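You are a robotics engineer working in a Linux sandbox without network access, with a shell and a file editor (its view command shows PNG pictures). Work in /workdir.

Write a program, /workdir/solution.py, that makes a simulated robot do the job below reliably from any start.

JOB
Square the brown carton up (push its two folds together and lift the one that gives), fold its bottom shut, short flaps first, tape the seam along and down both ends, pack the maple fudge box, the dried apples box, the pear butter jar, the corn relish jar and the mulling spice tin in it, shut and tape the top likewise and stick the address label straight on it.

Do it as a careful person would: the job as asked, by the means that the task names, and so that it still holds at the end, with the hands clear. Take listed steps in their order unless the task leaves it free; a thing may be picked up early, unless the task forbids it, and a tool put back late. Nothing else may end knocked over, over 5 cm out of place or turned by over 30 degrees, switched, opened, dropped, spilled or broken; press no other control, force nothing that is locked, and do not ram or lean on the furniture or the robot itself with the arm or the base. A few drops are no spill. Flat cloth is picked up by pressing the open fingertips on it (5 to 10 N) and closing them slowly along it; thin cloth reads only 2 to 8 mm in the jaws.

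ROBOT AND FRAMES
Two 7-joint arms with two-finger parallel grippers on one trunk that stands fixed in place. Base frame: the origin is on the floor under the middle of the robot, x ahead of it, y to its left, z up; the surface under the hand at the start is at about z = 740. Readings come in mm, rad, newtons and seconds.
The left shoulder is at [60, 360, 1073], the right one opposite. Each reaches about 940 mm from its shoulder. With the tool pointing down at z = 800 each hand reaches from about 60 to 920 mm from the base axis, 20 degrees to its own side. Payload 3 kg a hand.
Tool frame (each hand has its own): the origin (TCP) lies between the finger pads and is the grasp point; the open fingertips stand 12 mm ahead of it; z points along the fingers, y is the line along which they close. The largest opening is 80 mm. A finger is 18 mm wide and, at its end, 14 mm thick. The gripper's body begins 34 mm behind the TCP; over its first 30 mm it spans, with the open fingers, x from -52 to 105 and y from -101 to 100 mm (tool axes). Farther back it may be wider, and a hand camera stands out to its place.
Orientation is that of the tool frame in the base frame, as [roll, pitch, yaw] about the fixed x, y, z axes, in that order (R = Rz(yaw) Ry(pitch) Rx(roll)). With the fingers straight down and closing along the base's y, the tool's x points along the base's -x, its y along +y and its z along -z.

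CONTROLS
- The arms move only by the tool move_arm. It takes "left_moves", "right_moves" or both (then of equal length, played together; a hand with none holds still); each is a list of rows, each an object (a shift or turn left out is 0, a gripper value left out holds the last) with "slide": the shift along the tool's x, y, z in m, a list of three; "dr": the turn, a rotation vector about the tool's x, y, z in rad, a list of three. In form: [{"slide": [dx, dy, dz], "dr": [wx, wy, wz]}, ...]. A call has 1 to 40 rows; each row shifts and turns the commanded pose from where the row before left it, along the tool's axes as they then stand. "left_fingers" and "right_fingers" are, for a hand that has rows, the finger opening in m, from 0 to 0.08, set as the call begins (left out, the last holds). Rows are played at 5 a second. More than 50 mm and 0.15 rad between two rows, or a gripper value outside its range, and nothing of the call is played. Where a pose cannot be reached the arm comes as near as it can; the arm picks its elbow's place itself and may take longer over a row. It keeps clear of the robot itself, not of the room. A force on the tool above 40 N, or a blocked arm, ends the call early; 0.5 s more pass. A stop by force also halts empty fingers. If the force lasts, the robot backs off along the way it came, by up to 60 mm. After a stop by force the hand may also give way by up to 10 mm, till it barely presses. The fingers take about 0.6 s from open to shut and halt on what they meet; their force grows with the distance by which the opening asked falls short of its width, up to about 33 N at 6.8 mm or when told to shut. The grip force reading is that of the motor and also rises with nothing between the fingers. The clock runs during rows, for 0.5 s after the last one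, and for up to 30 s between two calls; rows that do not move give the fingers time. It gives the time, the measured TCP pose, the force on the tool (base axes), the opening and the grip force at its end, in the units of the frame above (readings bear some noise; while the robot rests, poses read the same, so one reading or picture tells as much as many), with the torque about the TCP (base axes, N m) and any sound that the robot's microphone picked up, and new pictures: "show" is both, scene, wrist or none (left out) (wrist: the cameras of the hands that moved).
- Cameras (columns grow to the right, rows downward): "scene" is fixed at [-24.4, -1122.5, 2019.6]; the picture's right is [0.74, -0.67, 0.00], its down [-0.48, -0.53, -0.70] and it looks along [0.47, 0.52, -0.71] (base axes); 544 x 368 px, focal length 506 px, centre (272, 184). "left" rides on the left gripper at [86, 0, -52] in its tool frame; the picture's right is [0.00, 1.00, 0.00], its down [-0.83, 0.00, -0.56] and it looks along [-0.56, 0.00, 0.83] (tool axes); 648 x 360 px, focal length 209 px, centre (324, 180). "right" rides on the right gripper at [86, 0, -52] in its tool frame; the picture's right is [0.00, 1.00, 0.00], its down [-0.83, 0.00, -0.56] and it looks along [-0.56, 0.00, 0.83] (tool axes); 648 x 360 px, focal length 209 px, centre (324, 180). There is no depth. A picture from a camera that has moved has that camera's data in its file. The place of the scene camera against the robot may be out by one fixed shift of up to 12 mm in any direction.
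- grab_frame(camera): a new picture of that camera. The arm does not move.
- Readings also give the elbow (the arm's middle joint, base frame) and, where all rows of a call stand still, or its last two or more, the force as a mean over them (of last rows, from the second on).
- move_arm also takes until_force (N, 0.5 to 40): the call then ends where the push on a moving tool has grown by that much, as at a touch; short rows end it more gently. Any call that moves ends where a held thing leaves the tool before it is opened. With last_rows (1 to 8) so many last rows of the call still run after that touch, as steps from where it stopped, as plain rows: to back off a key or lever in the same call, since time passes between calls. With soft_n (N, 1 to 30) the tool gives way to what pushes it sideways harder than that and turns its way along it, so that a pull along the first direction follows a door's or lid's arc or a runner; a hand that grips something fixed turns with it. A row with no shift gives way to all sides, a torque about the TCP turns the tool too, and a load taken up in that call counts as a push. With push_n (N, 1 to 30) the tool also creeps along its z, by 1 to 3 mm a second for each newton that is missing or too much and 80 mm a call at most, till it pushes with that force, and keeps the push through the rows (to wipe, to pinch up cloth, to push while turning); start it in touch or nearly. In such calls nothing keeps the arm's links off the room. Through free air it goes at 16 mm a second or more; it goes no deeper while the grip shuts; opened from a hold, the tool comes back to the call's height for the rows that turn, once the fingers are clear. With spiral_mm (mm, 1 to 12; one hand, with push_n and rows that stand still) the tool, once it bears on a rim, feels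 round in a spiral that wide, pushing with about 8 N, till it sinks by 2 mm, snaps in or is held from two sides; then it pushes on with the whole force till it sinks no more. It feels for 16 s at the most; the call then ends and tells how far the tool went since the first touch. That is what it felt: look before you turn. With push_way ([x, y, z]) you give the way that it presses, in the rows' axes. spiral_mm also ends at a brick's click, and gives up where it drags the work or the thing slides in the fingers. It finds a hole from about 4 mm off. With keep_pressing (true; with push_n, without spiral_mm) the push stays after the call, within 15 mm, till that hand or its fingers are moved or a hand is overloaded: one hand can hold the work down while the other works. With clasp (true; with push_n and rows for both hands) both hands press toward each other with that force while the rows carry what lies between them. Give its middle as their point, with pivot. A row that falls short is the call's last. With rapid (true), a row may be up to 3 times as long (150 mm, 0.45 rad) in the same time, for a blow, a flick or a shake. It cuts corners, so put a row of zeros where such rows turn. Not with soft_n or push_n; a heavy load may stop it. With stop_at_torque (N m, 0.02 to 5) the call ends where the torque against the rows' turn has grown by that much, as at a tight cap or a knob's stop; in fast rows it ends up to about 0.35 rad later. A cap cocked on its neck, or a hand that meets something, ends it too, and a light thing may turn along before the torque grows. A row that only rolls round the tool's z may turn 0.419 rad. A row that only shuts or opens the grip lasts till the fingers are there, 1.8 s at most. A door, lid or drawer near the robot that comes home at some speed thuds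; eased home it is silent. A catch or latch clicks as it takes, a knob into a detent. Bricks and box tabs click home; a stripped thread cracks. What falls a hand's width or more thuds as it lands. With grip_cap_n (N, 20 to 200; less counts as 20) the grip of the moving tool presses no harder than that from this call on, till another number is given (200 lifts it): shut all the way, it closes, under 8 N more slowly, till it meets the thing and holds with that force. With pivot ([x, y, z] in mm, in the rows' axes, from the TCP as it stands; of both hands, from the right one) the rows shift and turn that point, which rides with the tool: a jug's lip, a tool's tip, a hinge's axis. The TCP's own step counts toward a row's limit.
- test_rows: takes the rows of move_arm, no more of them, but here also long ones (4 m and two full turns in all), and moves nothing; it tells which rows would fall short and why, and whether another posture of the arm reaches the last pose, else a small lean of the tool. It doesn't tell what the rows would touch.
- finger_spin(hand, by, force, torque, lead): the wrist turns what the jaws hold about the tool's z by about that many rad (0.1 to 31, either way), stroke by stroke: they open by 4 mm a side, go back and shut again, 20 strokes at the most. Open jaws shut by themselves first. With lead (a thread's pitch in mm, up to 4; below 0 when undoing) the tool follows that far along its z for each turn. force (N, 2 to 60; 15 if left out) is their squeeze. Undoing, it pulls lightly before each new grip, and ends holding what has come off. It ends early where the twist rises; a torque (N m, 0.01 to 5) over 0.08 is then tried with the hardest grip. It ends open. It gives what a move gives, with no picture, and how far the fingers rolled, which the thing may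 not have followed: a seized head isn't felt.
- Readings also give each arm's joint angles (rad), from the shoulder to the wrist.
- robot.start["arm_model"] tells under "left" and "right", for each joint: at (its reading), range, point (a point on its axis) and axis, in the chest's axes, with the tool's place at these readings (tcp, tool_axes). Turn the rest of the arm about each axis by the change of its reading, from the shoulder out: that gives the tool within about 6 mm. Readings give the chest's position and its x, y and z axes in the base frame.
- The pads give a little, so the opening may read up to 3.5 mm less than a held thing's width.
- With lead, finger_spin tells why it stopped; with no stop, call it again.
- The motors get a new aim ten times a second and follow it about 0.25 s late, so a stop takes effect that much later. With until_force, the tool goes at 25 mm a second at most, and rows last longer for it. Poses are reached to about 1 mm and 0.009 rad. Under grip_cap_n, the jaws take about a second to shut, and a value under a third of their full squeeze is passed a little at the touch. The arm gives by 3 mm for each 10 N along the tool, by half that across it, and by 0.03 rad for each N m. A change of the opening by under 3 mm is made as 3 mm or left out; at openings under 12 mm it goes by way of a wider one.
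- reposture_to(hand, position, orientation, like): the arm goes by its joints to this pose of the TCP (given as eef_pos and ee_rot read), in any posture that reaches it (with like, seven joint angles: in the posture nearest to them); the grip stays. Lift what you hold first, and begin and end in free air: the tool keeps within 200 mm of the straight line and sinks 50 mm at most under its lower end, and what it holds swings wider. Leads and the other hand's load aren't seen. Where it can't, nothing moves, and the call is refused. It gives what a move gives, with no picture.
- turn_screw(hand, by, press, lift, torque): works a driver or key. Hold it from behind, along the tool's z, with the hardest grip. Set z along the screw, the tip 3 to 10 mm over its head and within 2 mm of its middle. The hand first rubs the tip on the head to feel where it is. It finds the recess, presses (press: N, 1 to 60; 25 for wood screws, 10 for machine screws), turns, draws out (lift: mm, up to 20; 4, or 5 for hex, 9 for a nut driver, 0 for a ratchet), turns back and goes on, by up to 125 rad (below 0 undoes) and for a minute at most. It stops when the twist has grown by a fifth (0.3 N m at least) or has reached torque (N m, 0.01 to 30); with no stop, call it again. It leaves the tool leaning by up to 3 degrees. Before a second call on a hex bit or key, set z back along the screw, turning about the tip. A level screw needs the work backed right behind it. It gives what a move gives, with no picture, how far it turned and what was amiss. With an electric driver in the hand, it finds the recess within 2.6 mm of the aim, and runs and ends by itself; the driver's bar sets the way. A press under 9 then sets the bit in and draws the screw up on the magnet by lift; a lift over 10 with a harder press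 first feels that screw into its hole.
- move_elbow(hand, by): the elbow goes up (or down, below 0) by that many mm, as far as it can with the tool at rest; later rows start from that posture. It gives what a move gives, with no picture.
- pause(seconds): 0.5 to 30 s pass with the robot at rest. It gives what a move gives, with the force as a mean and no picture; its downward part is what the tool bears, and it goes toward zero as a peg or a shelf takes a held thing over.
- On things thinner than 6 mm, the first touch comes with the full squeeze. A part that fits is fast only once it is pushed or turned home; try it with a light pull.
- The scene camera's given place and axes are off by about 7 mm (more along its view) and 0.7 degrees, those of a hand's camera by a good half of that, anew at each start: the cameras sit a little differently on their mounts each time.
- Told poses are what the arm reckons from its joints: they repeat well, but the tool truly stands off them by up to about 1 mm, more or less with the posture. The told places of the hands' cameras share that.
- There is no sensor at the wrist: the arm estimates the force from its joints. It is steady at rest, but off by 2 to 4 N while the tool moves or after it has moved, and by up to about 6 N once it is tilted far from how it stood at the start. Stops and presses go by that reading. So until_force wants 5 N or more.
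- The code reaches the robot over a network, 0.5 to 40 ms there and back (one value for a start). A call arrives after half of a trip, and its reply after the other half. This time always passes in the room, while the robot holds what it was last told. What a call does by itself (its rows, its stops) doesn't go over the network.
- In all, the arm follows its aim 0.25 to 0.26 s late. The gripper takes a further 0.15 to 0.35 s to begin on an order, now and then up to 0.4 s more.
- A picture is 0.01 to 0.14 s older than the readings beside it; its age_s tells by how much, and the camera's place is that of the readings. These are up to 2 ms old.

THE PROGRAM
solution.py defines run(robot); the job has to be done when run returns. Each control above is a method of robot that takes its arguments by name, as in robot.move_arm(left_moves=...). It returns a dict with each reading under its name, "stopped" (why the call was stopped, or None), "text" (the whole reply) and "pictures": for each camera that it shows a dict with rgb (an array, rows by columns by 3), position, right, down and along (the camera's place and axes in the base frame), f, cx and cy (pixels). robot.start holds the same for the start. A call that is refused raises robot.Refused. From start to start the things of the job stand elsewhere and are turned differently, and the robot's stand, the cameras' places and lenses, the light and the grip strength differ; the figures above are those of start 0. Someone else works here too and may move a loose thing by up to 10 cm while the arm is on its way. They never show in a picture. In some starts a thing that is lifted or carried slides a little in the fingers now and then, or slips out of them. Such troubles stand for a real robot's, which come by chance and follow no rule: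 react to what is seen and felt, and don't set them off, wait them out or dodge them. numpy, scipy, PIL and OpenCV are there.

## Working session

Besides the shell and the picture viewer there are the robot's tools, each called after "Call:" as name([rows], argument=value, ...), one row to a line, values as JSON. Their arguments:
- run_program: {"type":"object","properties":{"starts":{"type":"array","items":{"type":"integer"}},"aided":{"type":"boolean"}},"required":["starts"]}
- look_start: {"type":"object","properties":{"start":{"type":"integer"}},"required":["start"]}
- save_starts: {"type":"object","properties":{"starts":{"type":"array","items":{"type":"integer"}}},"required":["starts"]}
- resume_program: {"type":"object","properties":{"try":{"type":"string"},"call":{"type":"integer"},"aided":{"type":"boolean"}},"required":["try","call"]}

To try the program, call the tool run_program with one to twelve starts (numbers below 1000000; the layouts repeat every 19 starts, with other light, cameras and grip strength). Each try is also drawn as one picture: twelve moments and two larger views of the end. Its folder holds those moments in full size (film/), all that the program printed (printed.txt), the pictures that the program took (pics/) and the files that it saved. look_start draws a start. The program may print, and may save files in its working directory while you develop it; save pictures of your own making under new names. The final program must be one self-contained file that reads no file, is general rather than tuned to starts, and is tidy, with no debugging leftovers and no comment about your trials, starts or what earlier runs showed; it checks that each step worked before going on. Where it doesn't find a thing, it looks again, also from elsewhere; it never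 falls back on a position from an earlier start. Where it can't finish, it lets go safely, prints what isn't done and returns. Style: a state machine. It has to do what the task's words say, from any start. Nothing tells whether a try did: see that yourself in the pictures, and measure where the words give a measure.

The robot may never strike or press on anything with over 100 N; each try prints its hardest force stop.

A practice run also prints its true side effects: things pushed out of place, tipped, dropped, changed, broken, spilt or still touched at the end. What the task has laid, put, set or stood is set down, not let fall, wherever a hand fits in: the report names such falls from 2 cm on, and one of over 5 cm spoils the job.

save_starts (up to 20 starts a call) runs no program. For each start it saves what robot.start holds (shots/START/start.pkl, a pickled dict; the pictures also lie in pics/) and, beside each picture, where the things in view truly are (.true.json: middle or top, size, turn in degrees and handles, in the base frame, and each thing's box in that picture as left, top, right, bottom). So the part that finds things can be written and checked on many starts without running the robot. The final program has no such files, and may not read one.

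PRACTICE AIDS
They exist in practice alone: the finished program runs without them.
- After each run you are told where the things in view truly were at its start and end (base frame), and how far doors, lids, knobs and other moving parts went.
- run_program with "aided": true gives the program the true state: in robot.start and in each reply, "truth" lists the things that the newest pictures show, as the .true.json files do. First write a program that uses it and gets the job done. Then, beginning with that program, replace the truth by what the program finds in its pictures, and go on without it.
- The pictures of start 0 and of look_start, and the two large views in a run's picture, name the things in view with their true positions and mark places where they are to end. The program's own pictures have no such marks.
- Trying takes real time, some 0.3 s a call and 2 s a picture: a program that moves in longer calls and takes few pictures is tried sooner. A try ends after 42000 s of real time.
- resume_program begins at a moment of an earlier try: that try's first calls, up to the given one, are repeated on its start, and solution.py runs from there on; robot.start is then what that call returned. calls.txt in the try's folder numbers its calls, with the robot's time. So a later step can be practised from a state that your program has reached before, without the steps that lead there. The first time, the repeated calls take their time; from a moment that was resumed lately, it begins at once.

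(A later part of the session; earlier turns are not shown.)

```bash
cd /workdir; cat src/60_skills.py
```

```text
# ---------------------------------------------------------------- skills

# Where the two hands look at the table from: x, y, z, yaw and tilt.
STATIONS = [((620, 150, 1010, 0, 0), (620, -380, 1010, 0, 0)),
            ((700, 130, 960, -80, -20), (700, -480, 960, -80, -20)),
            ((620, -20, 960, 60, 5), (700, -450, 960, 80, 5)),
            ((600, 270, 940, -25, 0), (670, -600, 950, 0, 0)),
            ((640, 140, 930, -10, 10), (700, -230, 950, 25, 10))]
# Where the gun is turned between lying and hanging, and how it is taken to be towed.
GUN_READY = level(600, -560, TABLE + 35, -10)
GUN_TOWS = [Pose((x, 0, 29.5), down(yaw, pitch))
            for x, yaw, pitch in ((20, 0, 0), (-30, 0, 25), (0, 180, 0), (0, 180, 25))]
# How hard the roller presses (N), and how far it gives (mm a newton) in the line of the gun and across it.
ROLLER_PUSH, END_GIVE, SIDE_GIVE = 8.5, 0.32, 0.9


def other_hand(hand):
    return RIGHT if hand == LEFT else LEFT


def within(a, b, mm, degrees):
    distance, angle = a.gap(b)
    return distance <= mm and angle <= degrees


def require(condition, otherwise):
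    if not condition:
        raise Trouble(otherwise)


class Skills:
    """What the robot knows of the table, and the moves that the steps of the job share."""

    def __init__(self, robot):
        self.body = Body(robot)
        self.eyes = Eyes(self.body)
        self.layout = self.carton = None
        self.opened = 2.0
        self.held = {}
        self.gun_grip, self.gun_stowed = None, True
        self.idle = np.zeros(3)

    @property
    def free_height(self):
        """A height of the TCP at which a hand passes over everything."""
        return TABLE + (self.carton.top + FLAP + 45 if self.carton else 140 + self.opened)

    def travel(self, poses, **options):
        self.body.travel(poses, self.free_height, **options)

    def stand_by(self, *hands):
        away = {hand: REST[hand] for hand in hands if not within(self.body.aim[hand], REST[hand], 15, 10)}
        if away:
            self.travel(away, fingers=dict.fromkeys(away, 80))
        for hand in away:
            self.body.rest(hand)

    def visit(self, station):
        """Takes both hands to a station and gives their shots."""
        poses = {hand: Pose((x, y, max(z, self.free_height)), down(yaw, tilt))
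                 for hand, (x, y, z, yaw, tilt) in zip(HANDS, station)}
        self.travel(poses, fingers=dict.fromkeys(HANDS, 80))
        return [self.eyes.shoot(hand) for hand in HANDS]

    # ---- after a mishap

    def let_go(self):
        """Puts back what the hands still hold and takes them clear of everything."""
        body = self.body
        body.settle(*HANDS)
        for hand, (good, _) in list(self.held.items()):
            if not self.holds(hand):
                del self.held[hand]
                self.note_fall(good, body.pose(hand).raised(TABLE).p)
        if self.gun_grip and body.width(RIGHT) < 15:
            self.layout.gun, self.gun_grip = level(*self.held_gun.at(100, 0, 0)[:2], TABLE, 0), None
        for hand in HANDS:
            if hand in self.held:
                self.put_back(hand)
            elif hand == RIGHT and self.gun_grip:
                self.return_gun()
            elif body.width(hand) < 8:
                body.grip(hand, 25)
            clear = body.aim[hand].ahead(-30)
            with contextlib.suppress(Trouble):
                body.go(hand, clear, clear.raised(max(clear.p[2], self.free_height + 60)), step=20)
            body.rest(hand)

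    def note_fall(self, good, point):
        """A good that has slipped out lies in the carton, or any way up near a point."""
        good.frame, good.fallen = level(*point, good.frame.yaw), True
        if self.carton and self.carton.lower == SHUT:
            x, y, _ = self.carton.frame.inv() @ point
            good.packed = abs(x) < HALF_LONG and abs(y) < HALF_WIDE - 10

    def look_round(self, stations):
        """Finds the carton and the goods anew."""
        views = [self.eyes.develop(shot) for station in stations for shot in self.visit(station)]
        if self.carton:
            self.see_carton(views)
            self.watch(dict.fromkeys(range(4), (-110, 93)))
        else:
            self.see_lying(views, np.arange(2, 100, 8), 110)
        for view in views:
            view.cover(self.carton_room())
        for good in self.layout.goods:
            if not good.packed and (good.fallen or not self.see_good(good, views, 20)):
                good.fallen = True
                require(self.see_good(good, views, 500), "the %s is not in sight" % good.name)

    # ---- the goods

    def carton_room(self):
        return self.carton.solids(self.carton.frame) if self.carton else flat_solids(self.layout.flat)

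    def see_good(self, good, views, reach):
        """Finds a good near where it last stood; tells whether it did."""
        area, taken = self.layout.around(good.frame, reach), self.layout.obstacles(but=good)
        shapes = [good.upright] + (good.upright.toppled() if good.fallen else [])
        _, frame, shape = max(((*find_good(views, shape, area, taken), shape) for shape in shapes),
                              key=lambda result: result[0])
        if frame:
            turned = 0 if shape.kind == "drum" else wrap(frame.yaw - good.frame.yaw, 180)
            good.shape, good.frame = shape, level(*frame.p, good.frame.yaw + turned)
        return frame is not None

    def come_over(self, hand, good, pose, opening):
        """Hovers over a good; gives the pose corrected for where it is, or None if it was moved."""
        planned, shape = good.frame, good.shape
        self.travel({hand: pose.raised(pose.p[2] + 50)}, fingers={hand: opening})
        require(self.see_good(good, self.eyes.look(hand), 110), "the %s is not where it was" % good.name)
        stayed = good.shape == shape and within(good.frame, planned, 7, 7)
        return good.frame @ planned.inv() @ pose if stayed else None

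    def take(self, hand, good, grasp):
        """Closes a hand on a good; tells whether it did."""
        pose = self.come_over(hand, good, grasp_pose(good, good.frame, grasp), good.shape.width + SPARE_OPENING)
        if pose is None:
            return False
        require(self.body.go(hand, pose.moved(EZ * 50), pose, step=10, until_force=12),
                "the fingers met something over the %s" % good.name)
        width = self.body.grip(hand, 0, grip_cap_n=20)
        if not -12 < width - good.shape.width < 4:
            self.body.grip(hand, good.shape.width + SPARE_OPENING)
            raise Trouble("the %s is not in the jaws" % good.name)
        self.held[hand] = good, pose
        return True

    def holds(self, hand):
        good, _ = self.held[hand]
        return self.body.width(hand) > good.shape.width - 12

    def load(self, hand):
        """The solids of the good that a hand carries."""
        good, taken_at = self.held[hand]
        return good.solids(self.body.pose(hand) @ taken_at.inv() @ good.frame)

    def release(self, hand, spare):
        good, _ = self.held[hand]
        require(self.holds(hand), "the %s has slipped out" % good.name)
        self.body.grip(hand, good.shape.width + spare, grip_cap_n=200)
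        del self.held[hand]

    def set_down(self, hand, pose):
        """Lowers the held good from above a pose till it stands, lets go and rises."""
        self.body.go(hand, pose.moved(EZ * 20), step=15)
        self.body.go(hand, pose.moved(-EZ * 2), step=3, until_force=7)
        self.release(hand, SPARE_OPENING)
        self.body.shift(hand, EZ * 65, step=15)

    def put_back(self, hand):
        _, taken_at = self.held[hand]
        self.travel({hand: taken_at.moved(EZ * 30)}, step=25)
        self.set_down(hand, taken_at)

    def park(self, good, hand, grasp, spot):
        if self.take(hand, good, grasp):
            start, goal = self.body.aim[hand], grasp_pose(good, spot, grasp._replace(yaw=spot.yaw, roll=0))
            lift = carry_height(good, start, goal, self.layout.obstacles(but=good) + self.carton_room())
            self.body.shift(hand, EZ * 25, step=8)
            self.body.travel({hand: goal.moved(EZ * lift)}, start.p[2] + lift, step=25)
            self.set_down(hand, goal)
            good.frame = spot
            require(self.see_good(good, self.eyes.look(hand), 50), "the %s is not where it was put" % good.name)

    def draw_out(self, good, hand, pose, shift):
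        pose = self.come_over(hand, good, pose, 0)
        if pose:
            self.body.go(hand, pose.moved(EZ * 35), pose.moved(EZ * 4), step=10, until_force=12)
            self.body.go(hand, pose.moved(-EZ * 3), pose.moved(shift - EZ * 3), step=4)
            self.body.shift(hand, EZ * 45, step=15)
            good.frame = good.frame.moved(shift / 2)
            require(self.see_good(good, self.eyes.look(hand), 80), "the %s is not where it was drawn" % good.name)

    def make_ready(self, goods):
        """Moves one of these goods toward a place from which it can be packed."""
        for plan, move in ((self.layout.parking_move, self.park), (self.layout.sliding_move, self.draw_out)):
            for good in goods:
                how = plan(good, self.carton_room())
                if how:
                    self.stand_by(other_hand(how[0]))
                    return move(good, *how)
        raise Trouble("there is no way to move the %s" % goods[0].name)

    # ---- the carton

    def see_lying(self, views, angles, reach=30):
        """Finds the lying carton and how far it stands open; tells whether it has stayed where it was."""
        before = self.layout.flat
        frame, opened, score = find_lying_carton(views, before, angles, reach)
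        require(score > 0.25, "the lying carton is not where it was")
        self.layout.flat, self.opened = frame, opened
        return within(frame, before, 8, 4)

    def see_carton(self, views, flaps=None, skews=(0,)):
        """Measures the standing carton; tells whether it has stayed where it was."""
        before, trial = self.carton.frame, copy.deepcopy(self.carton)
        require(trial.measure(views, 110, flaps or {}, skews) > 0.25, "the carton does not stand where it did")
        vars(self.carton).update(vars(trial))
        return within(self.carton.frame, before, 8, 4)

    def watch_pose(self, hand):
        """A pose from which a hand looks down at the carton over one of its corners."""
        carton, side = self.carton, 1 if hand == RIGHT else -1
        height = max(carton.top + 130, self.free_height - TABLE)
        return Pose(carton.frame.at(-130 * side, 120 * side, height), down(carton.frame.yaw - 131 + 90 * side))

    def beside(self):
        """A pose from which the right hand looks at the carton and leaves the room over it free."""
        carton = self.carton
        return Pose(carton.frame.at(-30, 270, self.free_height - TABLE), down(carton.inward(RIGHT_SIDE), 15))

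    def watch(self, flaps=None, skews=(0,)):
        """Measures the carton from two opposite corners, and gives the views."""
        self.travel({hand: self.watch_pose(hand) for hand in HANDS}, fingers=dict.fromkeys(HANDS, 80))
        views = self.eyes.look(*HANDS)
        self.see_carton(views, flaps, skews)
        return views

    def approach(self, hovers, fingers):
        """Brings hands to poses that go by the carton's place; tells whether it has stayed there."""
        self.travel(hovers, fingers=fingers)
        return self.see_carton(self.eyes.look(*HANDS))

    def on_flap(self, side, angle, radius, tilt, along=0.0, edge=None):
        """The pose with the fingertips on the outer face of an upper flap, were it at this angle."""
        if edge is None:
            edge = np.interp(angle + tilt - 90, (-8, 8), (-9, 9))
        return tips_at(self.carton.on_flap(side, angle, radius, along), down(self.carton.inward(side), tilt), edge)

    def on_top(self, side, x, y, height, tilt=0.0):
        """The pose with the fingertips over the shut top, the hand leaning toward a side."""
        return tips_at(self.carton.over(x, y, height), down(self.carton.inward(side), tilt), edge=9 if tilt else 0)

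    def carry_by_flap(self, side, goal):
        """Pinches an upright flap with the right hand and takes the carton to a goal."""
        carton, body = self.carton, self.body

        def pinch(radius):
            angle = carton.upper[side]
            return Pose(carton.on_flap(side, angle, radius, face=0), down(carton.inward(side) + 90))

        self.stand_by(LEFT)
        if self.approach({RIGHT: pinch(110)}, {RIGHT: 40}):
            require(body.go(RIGHT, pinch(110), pinch(60), step=10, until_force=10), "the fingers met the flap's edge")
            require(2 < body.grip(RIGHT, 0) < 6, "the flap is not in the jaws")
            start = body.aim[RIGHT]
            end = goal @ carton.frame.inv() @ start
            body.go(RIGHT, start.moved(EZ * 3), end.moved(EZ * 3), end, step=10, swing=4)
            carton.frame = goal
            body.grip(RIGHT, 40)
            body.shift(RIGHT, EZ * 60, step=20)
            self.watch()

    def draw_along(self, hand, goal):
        """Draws the carton to a goal with a hand that presses on its top."""
        self.body.go(hand, goal @ self.carton.frame.inv() @ self.body.aim[hand], step=8, swing=3)
        self.carton.frame = goal

    def see_label(self, views):
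        """Finds the label on its feeder; tells whether it has stayed where it was."""
        before = self.layout.label
        frame = find_label(views, self.layout.around(before @ Pose(EX * LABEL_LONG / 2), 110))
        require(frame, "the label is not on its feeder")
        self.layout.label = frame
        return within(frame, before, 8, 4)

    # ---- the tape gun

    @property
    def held_gun(self):
        return self.body.pose(RIGHT) @ self.gun_grip.inv()

    def hand_reaches(self, pose):
        return self.body.reaches(RIGHT, pose) and self.body.reaches(RIGHT, pose.raised(835))

    def see_gun(self, views):
        """Finds the gun near where it last lay; tells whether it has stayed there."""
        before = self.layout.gun
        frame, score = fit(gun_solids(), before, views, 110, 15)
        if score < 0.5:
            frame = find_gun(views, self.layout.around(before, 300))
        require(frame, "the tape gun is not where it was")
        self.layout.gun, stayed = frame, within(frame, before, 8, 4)
        if self.gun_stowed and not stayed:
            self.layout.gun_home = frame
        return stayed

    def look_at_gun(self):
        """Looks at the gun from above, with the hand no farther out than it easily reaches."""
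        shoulder = self.body.chain[RIGHT].points[1]
        way = (self.layout.gun.at(60, 0, 0) - shoulder) * (1, 1, 0)
        pose = Pose(shoulder + unit(way) * min(np.linalg.norm(way), 720), down(yaw_of(way), 10)).raised(930)
        self.body.travel({RIGHT: pose}, 835, fingers={RIGHT: 50})
        self.see_gun(self.eyes.look(RIGHT))

    def close_on_gun(self, grip, run_up=0.0):
        """Closes the right hand on the gun's handle; gives False if the gun was moved meanwhile."""
        body = self.body
        body.travel({RIGHT: (self.layout.gun @ grip).raised(835)}, 835, fingers={RIGHT: 50})
        if not self.see_gun(self.eyes.look(RIGHT)):
            return False
        pose, self.gun_stowed = self.layout.gun @ grip, False
        first, last = (pose.moved(self.layout.gun.R[:, 0] * run_up * share) for share in (-1, 0.7))
        require(body.go(RIGHT, first.raised(835), first.moved(EZ * 8), step=10, until_force=12),
                "the fingers met the tape gun")
        body.go(RIGHT, first.moved(EZ * 2), last.moved(EZ * 2), last, step=3, opening=32)
        require(abs(body.grip(RIGHT, 0, grip_cap_n=200) - 22) < 3, "the tape gun is not in the jaws")
        return True

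    def lift_gun(self):
        """Tells whether the right hand has lifted the gun."""
        if not self.close_on_gun(GUN_GRIP, run_up=8):
            return False
        self.gun_grip = GUN_GRIP
        self.body.shift(RIGHT, EZ * 22, step=5)
        return True

    def open_from_gun(self):
        self.body.grip(RIGHT, 50)
        self.body.go(RIGHT, self.body.aim[RIGHT].raised(835), step=20)

    def tow_gun(self, goal):
        """Takes the gun's handle with the fingertips and slides it over the table toward a goal."""
        start = self.layout.gun
        for share, grip in itertools.product((1, 0.5, 0.25), GUN_TOWS):
            end = start.toward(goal, share)
            if self.hand_reaches(start @ grip) and self.hand_reaches(end @ grip):
                if self.close_on_gun(grip):
                    self.body.go(RIGHT, end @ grip, step=8, swing=3)
                    self.layout.gun = end
                    self.open_from_gun()
                return
        raise Trouble("the tape gun lies out of reach")

    def gun_place(self):
        """The place nearest to the gun's own at which the hand can take it up or lay it down."""
        way = unit((self.body.chain[RIGHT].points[1] - self.layout.gun_home.p) * (1, 1, 0))
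        places = (self.layout.gun_home.moved(way * mm) for mm in range(0, 400, 8))
        return next((place for place in places if self.hand_reaches((place @ GUN_GRIP).moved(-way * 6))),
                    GUN_READY.raised(TABLE))

    def swing_gun(self, goal):
        """Turns the gun between lying and hanging, low over the table."""
        poses = [self.body.aim[RIGHT].toward(goal, share) for share in np.linspace(0.1, 1, 10)]
        lows = [min(part.corners[:, 2].min() for part in gun_solids(pose @ self.gun_grip.inv())) for pose in poses]
        self.body.go(RIGHT, *(pose.moved(EZ * max(0, TABLE + 35 - low)) for pose, low in zip(poses, lows)),
                     step=24, swing=4)

    def return_gun(self):
        """Takes the gun off the carton and round its right side, and lays it down."""
        body, place = self.body, self.gun_place()
        if self.held_gun.R[2, 2] < 0.9:
            x, y, _ = self.carton.frame.inv() @ self.held_gun @ ROLLER
            seam, across, _ = self.carton.frame.R.T
            if y < 100:
                away = np.sign(x) * 35 if abs(x) > HALF_LONG + 8 else 0
                body.shift(RIGHT, seam * away + EZ * 12, step=6)
                clear = self.roller_pose(x + away, 30, 0)
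                body.go(RIGHT, clear, clear.moved(across * 150), step=20, swing=4)
            self.swing_gun(GUN_READY @ self.gun_grip)
        pose = place @ self.gun_grip
        body.go(RIGHT, body.aim[RIGHT].raised(pose.p[2] + 35), pose.moved(EZ * 20), step=15, swing=4)
        body.settle(RIGHT)
        body.go(RIGHT, pose.moved(EZ * 10), pose, step=3, until_force=12)
        require(body.width(RIGHT) > 15, "the tape gun has slipped out")
        self.layout.gun, self.gun_grip = place, None
        self.open_from_gun()

    def roller_pose(self, x, height, lean):
        """The pose that has the gun's roller at a point along the seam, the gun leaning forward."""
        seam = self.carton.frame.R[:, 0]
        s, c = sin_cos(lean)
        R = axes(np.cross(EZ, seam), -EZ * c - seam * s)
        return Pose(self.carton.over(x, 0, height) - R @ ROLLER, R) @ self.gun_grip

    def roll(self, *points, step=4.0, swing=3.0):
        """Moves the roller through points (x, height, lean); the gun turns about it."""
        roller = Pose(self.gun_grip.inv() @ ROLLER)
        keys = [self.body.aim[RIGHT] @ roller] + [self.roller_pose(*point) @ roller for point in points]
        poses = [a.toward(b, share) @ roller.inv() for a, b in zip(keys, keys[1:])
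                 for share in np.linspace(0, 1, 2 + int(a.gap(b)[1] / 7))[1:]]
        self.body.go(RIGHT, *poses, step=step, swing=swing)

    def roller_push(self, way):
        """How hard the roller presses one way, given as (along the seam, up)."""
        return (self.carton.frame.R.T @ (self.idle - self.body.force(RIGHT)))[[0, 2]] @ way

    def bear_on(self, point, lean, way, give):
        """Advances the roller from free air to a surface, and gives how far along the way that is."""
        point, way = vec(*point), vec(*way)
        self.body.settle(RIGHT)
        self.idle = self.body.force(RIGHT)
        for _ in range(12):
            self.roll((*point, lean), step=3)
            if self.roller_push(way) > 3:
                return (point @ way - give * self.roller_push(way)) * way.sum()
            point += way * 3
        raise Trouble("the roller does not meet the carton")

    def climb(self, x, heights, lean, push):
        """Raises the roller till it no longer presses along the seam; gives that height."""
        for height in heights:
            self.roll((x, height, lean))
            if self.roller_push((1, 0)) < push:
                return height
        raise Trouble("the roller does not get over the edge")

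    def roll_pressing(self, points, way, surface):
        """Rolls through points (place, lean) on a surface that lies this way; gives where it was last felt."""
        way = vec(*way)
        for place, lean in points:
            self.roll((*np.where(way, surface + way * ROLLER_PUSH * END_GIVE, place), lean), step=5)
            require(self.roller_push(way[::-1] * (-1, 1)) < ROLLER_PUSH, "the roller is caught")
            surface += way.sum() * 0.8 * END_GIVE * (ROLLER_PUSH - self.roller_push(way))
        return surface
```

```bash
cd /workdir; cat src/10_geom.py src/45_body.py src/dbg.py
```

```text
import collections
import contextlib
import copy
import functools
import itertools
import math

import cv2
import numpy as np
from scipy import ndimage, optimize, spatial
from scipy.spatial.transform import Rotation

LEFT, RIGHT = "left", "right"
HANDS = (LEFT, RIGHT)
EX, EY, EZ = np.eye(3)
TABLE = 740.0
TIP = 12.0


# ---------------------------------------------------------------- geometry

def vec(*values):
    return np.array(values, float)


def unit(v):
    v = np.asarray(v, float)
    return v / np.linalg.norm(v)


def turn(axis, degrees):
    """Rotation matrix about an axis."""
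    return Rotation.from_rotvec(unit(axis) * math.radians(degrees)).as_matrix()


def heading(degrees):
    """Level unit vector at this yaw."""
    return vec(math.cos(math.radians(degrees)), math.sin(math.radians(degrees)), 0)


def yaw_of(v):
    return math.degrees(math.atan2(v[1], v[0]))


def wrap(degrees, period=360.0):
    return (degrees + period / 2) % period - period / 2


def axes(z, x=None, y=None):
    """Tool axes from the fingers' direction and a hint for x or y."""
    z = unit(z)
    if x is None:
        x = np.cross(y, z)
    x = np.asarray(x, float)
    x = unit(x - z * (x @ z))
    return np.column_stack([x, np.cross(z, x), z])


def down(yaw=0.0, tilt=0.0):
    """Fingers down with the camera looking toward this yaw, and tilted that way."""
    return turn(heading(yaw - 90), tilt) @ axes(-EZ, -heading(yaw))


def sin_cos(degrees):
    return math.sin(math.radians(degrees)), math.cos(math.radians(degrees))


class Pose:
    """A rigid frame: origin p in mm and axes R."""

    def __init__(self, p=(0, 0, 0), R=np.eye(3)):
        self.p = np.array(p, float)
        self.R = np.array(R, float)

    def __matmul__(self, other):
        if isinstance(other, Pose):
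            return Pose(self.p + self.R @ other.p, self.R @ other.R)
        return np.asarray(other, float) @ self.R.T + self.p

    def inv(self):
        return Pose(-self.R.T @ self.p, self.R.T)

    def at(self, *point):
        return self @ vec(*point)

    def moved(self, shift):
        return Pose(self.p + shift, self.R)

    def ahead(self, mm):
        return self.moved(self.R[:, 2] * mm)

    def raised(self, z):
        return Pose((self.p[0], self.p[1], z), self.R)

    def swung(self, centre, axis, degrees):
        R = turn(axis, degrees)
        return Pose(centre + R @ (self.p - centre), R @ self.R)

    def gap(self, other):
        """Distance in mm and angle in degrees to another pose."""
        angle = Rotation.from_matrix(self.R.T @ other.R).magnitude()
        return float(np.linalg.norm(self.p - other.p)), math.degrees(angle)

    def toward(self, other, share):
        rotvec = Rotation.from_matrix(self.R.T @ other.R).as_rotvec()
        R = self.R @ Rotation.from_rotvec(rotvec * share).as_matrix()
        return Pose(self.p + (other.p - self.p) * share, R)

    @property
    def yaw(self):
        return yaw_of(self.R[:, 0])


def level(x, y, z, yaw):
    return Pose((x, y, z), turn(EZ, yaw))


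def tips_at(point, R, edge=0.0, inset=0.0):
    """The tool pose with the fingertips at a point; edge picks a spot across their width."""
    return Pose(point - R @ vec(edge, 0, TIP - inset), R)


class Chain:
    """Kinematics of one arm, from the model that the robot gives."""

    def __init__(self, model, chest):
        self.rest = np.array(model["at"])
        self.low, self.high = np.array(model["range"]).T
        self.points = chest @ np.array(model["point"])
        self.axes = np.array([unit(chest.R @ a) for a in model["axis"]])
        tool = Rotation.from_matrix(np.array(model["tool_axes"]).T).as_matrix()
        self.tool = chest @ Pose(model["tcp"], tool)

    def forward(self, q):
        """Tool pose, joint points and joint axes at these angles."""
        turns = Rotation.from_rotvec(self.axes * (q - self.rest)[:, None]).as_matrix()
        R, p = np.eye(3), np.zeros(3)
        points, joint_axes = np.empty((7, 3)), np.empty((7, 3))
        for i in range(7):
            points[i], joint_axes[i] = R @ self.points[i] + p, R @ self.axes[i]
            R = R @ turns[i]
            p = points[i] - R @ self.points[i]
        return Pose(p, R) @ self.tool, points, joint_axes

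    def solve(self, goal, q, margin=0.06, rounds=40):
        """Joint angles near q that reach the goal, or None."""
        q = np.array(q, float)
        low, high = self.low + margin, self.high - margin
        high[3], low[3] = self.high[3] - margin, 0.55
        for _ in range(rounds):
            tool, points, joint_axes = self.forward(q)
            twist = Rotation.from_matrix(goal.R @ tool.R.T).as_rotvec()
            error = np.r_[(goal.p - tool.p) / 300, twist]
            if np.abs(error).max() < 2e-3:
                return q
            J = np.vstack([np.cross(joint_axes, tool.p - points).T / 300, joint_axes.T])
            for _ in range(2):
                step = J.T @ np.linalg.solve(J @ J.T + 2e-3 * np.eye(6), error)
                J = J * ~(((q <= low) & (step < 0)) | ((q >= high) & (step > 0)))
            q = np.clip(q + step * min(1, 0.4 / max(np.abs(step).max(), 1e-9)), low, high)
        return None


# ---------------------------------------------------------------- the robot

REST = {LEFT: Pose((520, 330, 1060), down(0)), RIGHT: Pose((540, -480, 1060), down(0))}
REST_JOINTS = np.radians([0, 0, 0, 130, 0, 50, 0])
MIDDLE_YAW = {LEFT: -75.0, RIGHT: 50.0}
YAW_RANGE = 150.0


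class Trouble(Exception):
    """A step did not work as planned."""


class Body:
    """The two arms, moved along poses given in the base frame."""

    def __init__(self, robot):
        self.robot = robot
        self.state = robot.start
        self.aim = {hand: self.pose(hand) for hand in HANDS}
        chest = Pose(robot.start["chest position"])
        self.chain = {hand: Chain(robot.start["arm_model"][hand], chest) for hand in HANDS}

    def pose(self, hand):
        R = Rotation.from_euler("xyz", self.state[hand + "_ee_rot"]).as_matrix()
        return Pose(self.state[hand + "_eef_pos"], R)

    def force(self, hand):
        return np.array(self.state[hand + "_contact_force"])

    def width(self, hand):
        return self.state[hand + "_width"]

    def joints(self, hand):
        return np.array(self.state[hand + "_joint angles"])

    def heard(self, sound):
        return any(line.startswith("heard") and sound in line for line in self.state["text"].split("\n"))

    def reaches(self, hand, pose):
        if abs(wrap(look_yaw(pose) - MIDDLE_YAW[hand])) > YAW_RANGE:
            return False
        return self.chain[hand].solve(pose, REST_JOINTS) is not None

    def solids(self, hand):
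        """The gripper, then the wrist and the forearm."""
        tool = self.pose(hand)
        points = self.chain[hand].forward(self.joints(hand))[1]
        forearm = points[3] - points[5]
        return hand_solids(self.width(hand), tool) + [
            drum(0, 0, 55, -270, -100, tool),
            drum(0, 0, 70, -70, np.linalg.norm(forearm), Pose(points[5], axes(forearm, EZ)))]

    def settle(self, *hands):
        """In free air, takes the measured poses as the commanded ones."""
        for hand in hands:
            self.aim[hand] = self.pose(hand)

    def play(self, tracks, fingers=None, **options):
        """Plays one pose a row for each hand; gives False if a touch that was asked for ended it."""
        count = len(next(iter(tracks.values())))
        for first in range(0, count, 40):
            call = dict(options)
            for hand, poses in tracks.items():
                steps = [a.inv() @ b for a, b in zip([self.aim[hand]] + poses[first:], poses[first:first + 40])]
                call[hand + "_moves"] = [{"slide": (step.p / 1000).tolist(),
                                          "dr": Rotation.from_matrix(step.R).as_rotvec().tolist()}
                                         for step in steps]
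                self.aim[hand] = poses[first + len(steps) - 1]
                if fingers and hand in fingers and first == 0:
                    call[hand + "_fingers"] = fingers[hand] / 1000
            self.state = self.robot.move_arm(**call)
            short = "short by" in self.state["text"]
            if short or self.state["stopped"]:
                self.settle(*tracks)
                if short or "until_force" not in options:
                    raise Trouble("a move was cut short: %s" % (self.state["stopped"] or "out of reach"))
                return False
        return True

    def follow(self, paths, step=40.0, swing=8.0, **options):
        """Moves hands through equally many waypoints, by step mm and swing degrees a row at most."""
        tracks = {hand: [] for hand in paths}
        last = {hand: self.aim[hand] for hand in paths}
        for waypoints in zip(*paths.values()):
            gaps = [last[hand].gap(pose) for hand, pose in zip(paths, waypoints)]
            rows = max(1, *(math.ceil(max(mm / step, deg / swing) - 1e-6) for mm, deg in gaps))
            for hand, pose in zip(paths, waypoints):
                tracks[hand] += [last[hand].toward(pose, (i + 1) / rows) for i in range(rows)]
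                last[hand] = pose
        return self.play(tracks, **options)

    def together(self, keys, **options):
        """Moves both hands through a list of {hand: pose}."""
        return self.follow({hand: [key[hand] for key in keys] for hand in HANDS}, **options)

    def go(self, hand, *poses, opening=None, **options):
        fingers = None if opening is None else {hand: opening}
        return self.follow({hand: poses}, fingers=fingers, **options)

    def shift(self, hand, by, **options):
        return self.go(hand, self.aim[hand].moved(by), **options)

    def route(self, hand, pose, height):
        """Waypoints up to a height, over and down to a pose, the wrist turning the way it can."""
        start = self.aim[hand]
        first = start.raised(max(start.p[2], height))
        last = pose.raised(max(pose.p[2], height))
        a, b = (wrap(look_yaw(end) - MIDDLE_YAW[hand]) for end in (start, pose))
        halfway = first.swung(first.p, EZ, (b - a) / 2).toward(last.swung(last.p, EZ, (a - b) / 2), 0.5)
        return [first, halfway, last, pose]

    def travel(self, poses, height, **options):
        """Takes one or both hands through free air to these poses."""
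        self.follow({hand: self.route(hand, pose, height) for hand, pose in poses.items()}, **options)
        self.settle(*poses)

    def rest(self, hand, pose=None):
        """Goes by the joints to the usual posture, from free air."""
        pose = pose or REST[hand]
        like = self.chain[hand].solve(pose, REST_JOINTS)
        self.state = self.robot.reposture_to(
            hand=hand, position=pose.p.tolist(), like=(REST_JOINTS if like is None else like).tolist(),
            orientation=Rotation.from_matrix(pose.R).as_euler("xyz").tolist())
        self.settle(hand)

    def grip(self, hand, opening, **options):
        """Sets the opening with the hand at rest, and gives the width that results."""
        self.play({hand: [self.aim[hand]] * 3}, {hand: opening}, **options)
        return self.width(hand)


def look_yaw(pose):
    """The yaw that a hand faces, as down() takes it."""
    return yaw_of(pose.R[:, 1]) - 90


class Eyes:
    """The hands' cameras, corrected for their mounts and their colour casts."""

    def __init__(self, body):
        self.body = body
        self.mount = {hand: Pose() for hand in HANDS}
        self.gain = {hand: np.ones(3) for hand in HANDS}

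    def shoot(self, hand):
        picture = self.body.robot.grab_frame(camera=hand)["pictures"][hand]
        other = RIGHT if hand == LEFT else LEFT
        return hand, picture, self.body.solids(hand)[:8] + self.body.solids(other)

    def develop(self, shot):
        hand, picture, robot_parts = shot
        view = View(picture, self.mount[hand], self.gain[hand])
        view.cover(robot_parts)
        return view

    def look(self, *hands, hidden=()):
        views = [self.develop(self.shoot(hand)) for hand in hands]
        for view in views:
            view.cover(hidden)
        return views

    def calibrate(self, shots, tools):
        """Takes shots of the table, each with its tool pose and opening; tells whether it worked."""
        views = [self.develop(shot) for shot in shots]
        mounts = find_mounts([(shot[0], view, *tool) for shot, view, tool in zip(shots, views, tools)])
        if mounts is None:
            return False
        grid = table_grid(np.arange(600, 900, 6), np.arange(-600, 280, 6), TABLE)
        for hand in HANDS:
            wood = np.vstack([view.read(view.rgb, grid)[view.read(view.free, grid) > 0]
                              for shot, view in zip(shots, views) if shot[0] == hand])
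            self.mount[hand] = self.mount[hand] @ mounts[hand]
            self.gain[hand] = self.gain[hand] * WOOD / np.median(wood, 0)
        return True


# ---------------------------------------------------------------- debugging
import io, pickle, base64, zlib, time, traceback
np.set_printoptions(precision=1, suppress=True, linewidth=200)
CHECKPOINT, STOP_AT, HOOK = None, (), None
TRUTH, NOW, RECORDS = {}, {}, []
def log(*a):
    with open("log.txt", "a") as f: print(*a, file=f)
def short(n):
    w = n.split()[2:]
    return ("k" if w[0] == "back" else w[0][0]) + w[1][0]
class Spy:
    def __init__(s, robot, n=0):
        s.robot, s.n, s.start, s.Refused, s.t, s.last = robot, n, robot.start, robot.Refused, 0, ""
    def __getattr__(s, name):
        def call(**k):
            try: r = getattr(s.robot, name)(**k)
            finally: s.n += 1
            s.t = r.get("time_s", s.t)
            if name == "grab_frame":
                if s.last != name: NOW.clear()
                for t in r.get("truth", []): TRUTH[t["name"]] = NOW[t["name"]] = t
                r["pictures"][k["camera"]]["n"] = s.n
            else:
                out = "  #%d t=%.0f" % (s.n, s.t) + (" repose" if name == "reposture_to" else "")
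                for h in HANDS:
                    if h + "_moves" in k or k.get("hand") == h:
                        p = np.array(r[h + "_eef_pos"])
                        out += " %s%s e%s F%s w%.1f" % (h[0].upper(), np.round(p).astype(int), p - s.body.aim[h].p, np.array(r[h + "_contact_force"]), r[h + "_width"])
                known = ("time_s", "left_", "right_", "chest", "left joints", "right joints", "stops so far")
                log(out, " | ".join(l for l in r["text"].split("\n") if not l.startswith(known))[:260])
            s.last = name
            return r
        return call
class Packer(pickle.Pickler):
    def persistent_id(s, o):
        if isinstance(o, Spy): return "SPY"
        if isinstance(o, type) and o.__name__ in globals() and o.__module__ == Pose.__module__: return o.__name__
def pack_obj(o):
    f = io.BytesIO(); Packer(f).dump(o); return zlib.compress(f.getvalue())
def unpack_obj(b, spy=None):
    u = pickle.Unpickler(io.BytesIO(zlib.decompress(b))); u.persistent_load = lambda k: spy if k == "SPY" else globals()[k]
    return u.load()
_develop = Eyes.develop
def develop(s, shot):
    v = _develop(s, shot); v.meta = (shot[1].get("n"), shot[0], v.frame, s.gain[shot[0]], np.packbits(v.free)); return v
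Eyes.develop = develop
def flaps_now():
    return " ".join(sorted("%s%d" % (short(n), t["now"]) for n, t in NOW.items() if "now" in t and n.startswith("brown carton") and t["now"] != 0))
def off(name, frame, key="centre"):
    t = NOW.get(name)
    return "-" if not t else "%s yaw%+.0f tilt%d" % (frame.inv() @ vec(*(t[key][0] if key == "handles" else t[key])), wrap(t["yaw"] - frame.yaw, 180), t["tilt"])
SCORE = [0]
_fit = fit
def fit(*a, **k):
    r = _fit(*a, **k); SCORE[0] = r[1]; return r
def spy_on(name, tell):
    inner = getattr(Skills, name)
    def outer(s, *a, **k):
        views = next(x for x in a if isinstance(x, list) and isinstance(x[0], View)); t0 = time.process_time()
        rec = dict(kind=name, state=s.state, views=[v.meta for v in views], args=copy.deepcopy([x for x in a if x is not views]), carton=copy.deepcopy(s.carton), flat=s.layout.flat, gun=s.layout.gun, truth=dict(NOW))
        RECORDS.append(rec)
        try:
            r = inner(s, *a, **k); return r
        finally:
            rec["after"] = copy.deepcopy(s.carton)
            log(" >#%d %s %s sc%.2f %.1fs" % (s.body.robot.n, name, tell(s, *a), SCORE[0], time.process_time() - t0))
    setattr(Skills, name, outer)
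spy_on("see_good", lambda s, g, *a: "%s %s %s true %s" % (g.name[:5], g.shape[:4] if g.fallen else "", g.frame.p[:2], off(g.name, g.frame)))
for _n in ("see_lying",): spy_on(_n, lambda s, *a: "%s %.1f op%d true %s %s" % (s.layout.flat.p[:2], s.layout.flat.yaw, s.opened, off("brown carton", s.layout.flat), flaps_now()))
spy_on("see_gun", lambda s, *a: "%s %.1f true %s" % (s.layout.gun.p[:2], s.layout.gun.yaw, off("red tape gun", s.layout.gun, "handles")))
spy_on("see_carton", lambda s, *a: "%s %.1f sk%d %s true %s %s" % (s.carton.frame.p[:2], s.carton.frame.yaw, s.carton.skew, np.array(s.carton.upper, int), off("brown carton", s.carton.frame), flaps_now()))
spy_on("see_label", lambda s, *a: "%s %.1f true %s" % (s.layout.label.p[:2], s.layout.label.yaw, off("address label", s.layout.label)))
def tell_on(cls, name, tell):
    inner = getattr(cls, name)
    def outer(s, *a, **k):
        r = inner(s, *a, **k); log(" >", name, tell(s, r, *a)); return r
    setattr(cls, name, outer)
tell_on(Carton, "tape_shown", lambda s, r, *a: np.array(r) * 100)
tell_on(Carton, "find_label", lambda s, r, *a: r and "%s %.1f true %s" % (r.p, r.yaw, off("address label", s.frame)))
tell_on(Skills, "roll", lambda s, r, *a: "%s push %.1f %.1f" % (np.array(a[-1]), s.roller_push((1, 0)), s.roller_push((0, -1))))
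def run(robot):
    if CHECKPOINT:
        spy = Spy(robot, CHECKPOINT[0]); job = unpack_obj(base64.b64decode(CHECKPOINT[1]), spy)
    else:
        spy = Spy(robot); job = Job(spy)
    spy.body = job.body
    if HOOK: HOOK(job)
    while job.state and job.state not in STOP_AT:
        state = job.state; t0 = time.time()
        log("== %s #%d t=%.0f" % (state, spy.n, spy.t))
        try: job.step()
        except Exception: print(traceback.format_exc()[-900:]); job.state = None
        if state == "survey" and job.layout:
            L = job.layout; NOW.update(TRUTH)
            log(" > edges", L.front, L.left, "sites", L.flat_site.p[:2], L.work_site.p[:2], "label", off("address label", L.label), "flat", off("brown carton", L.flat), "gun", off("red tape gun", L.gun, "handles"), *[off(g.name, g.frame)[:12] for g in L.goods])
        if job.state:
            job.body.state = {k: v for k, v in job.body.state.items() if k not in ("pictures", "truth")}
            open("ck_%d_%s.bin" % (spy.n, job.state), "wb").write(pack_obj(job))
        open("seen.bin", "wb").write(pack_obj(RECORDS))
        log("   (%.0f s)" % (time.time() - t0))
    print("ended #%d t=%.0f" % (spy.n, spy.t))
```

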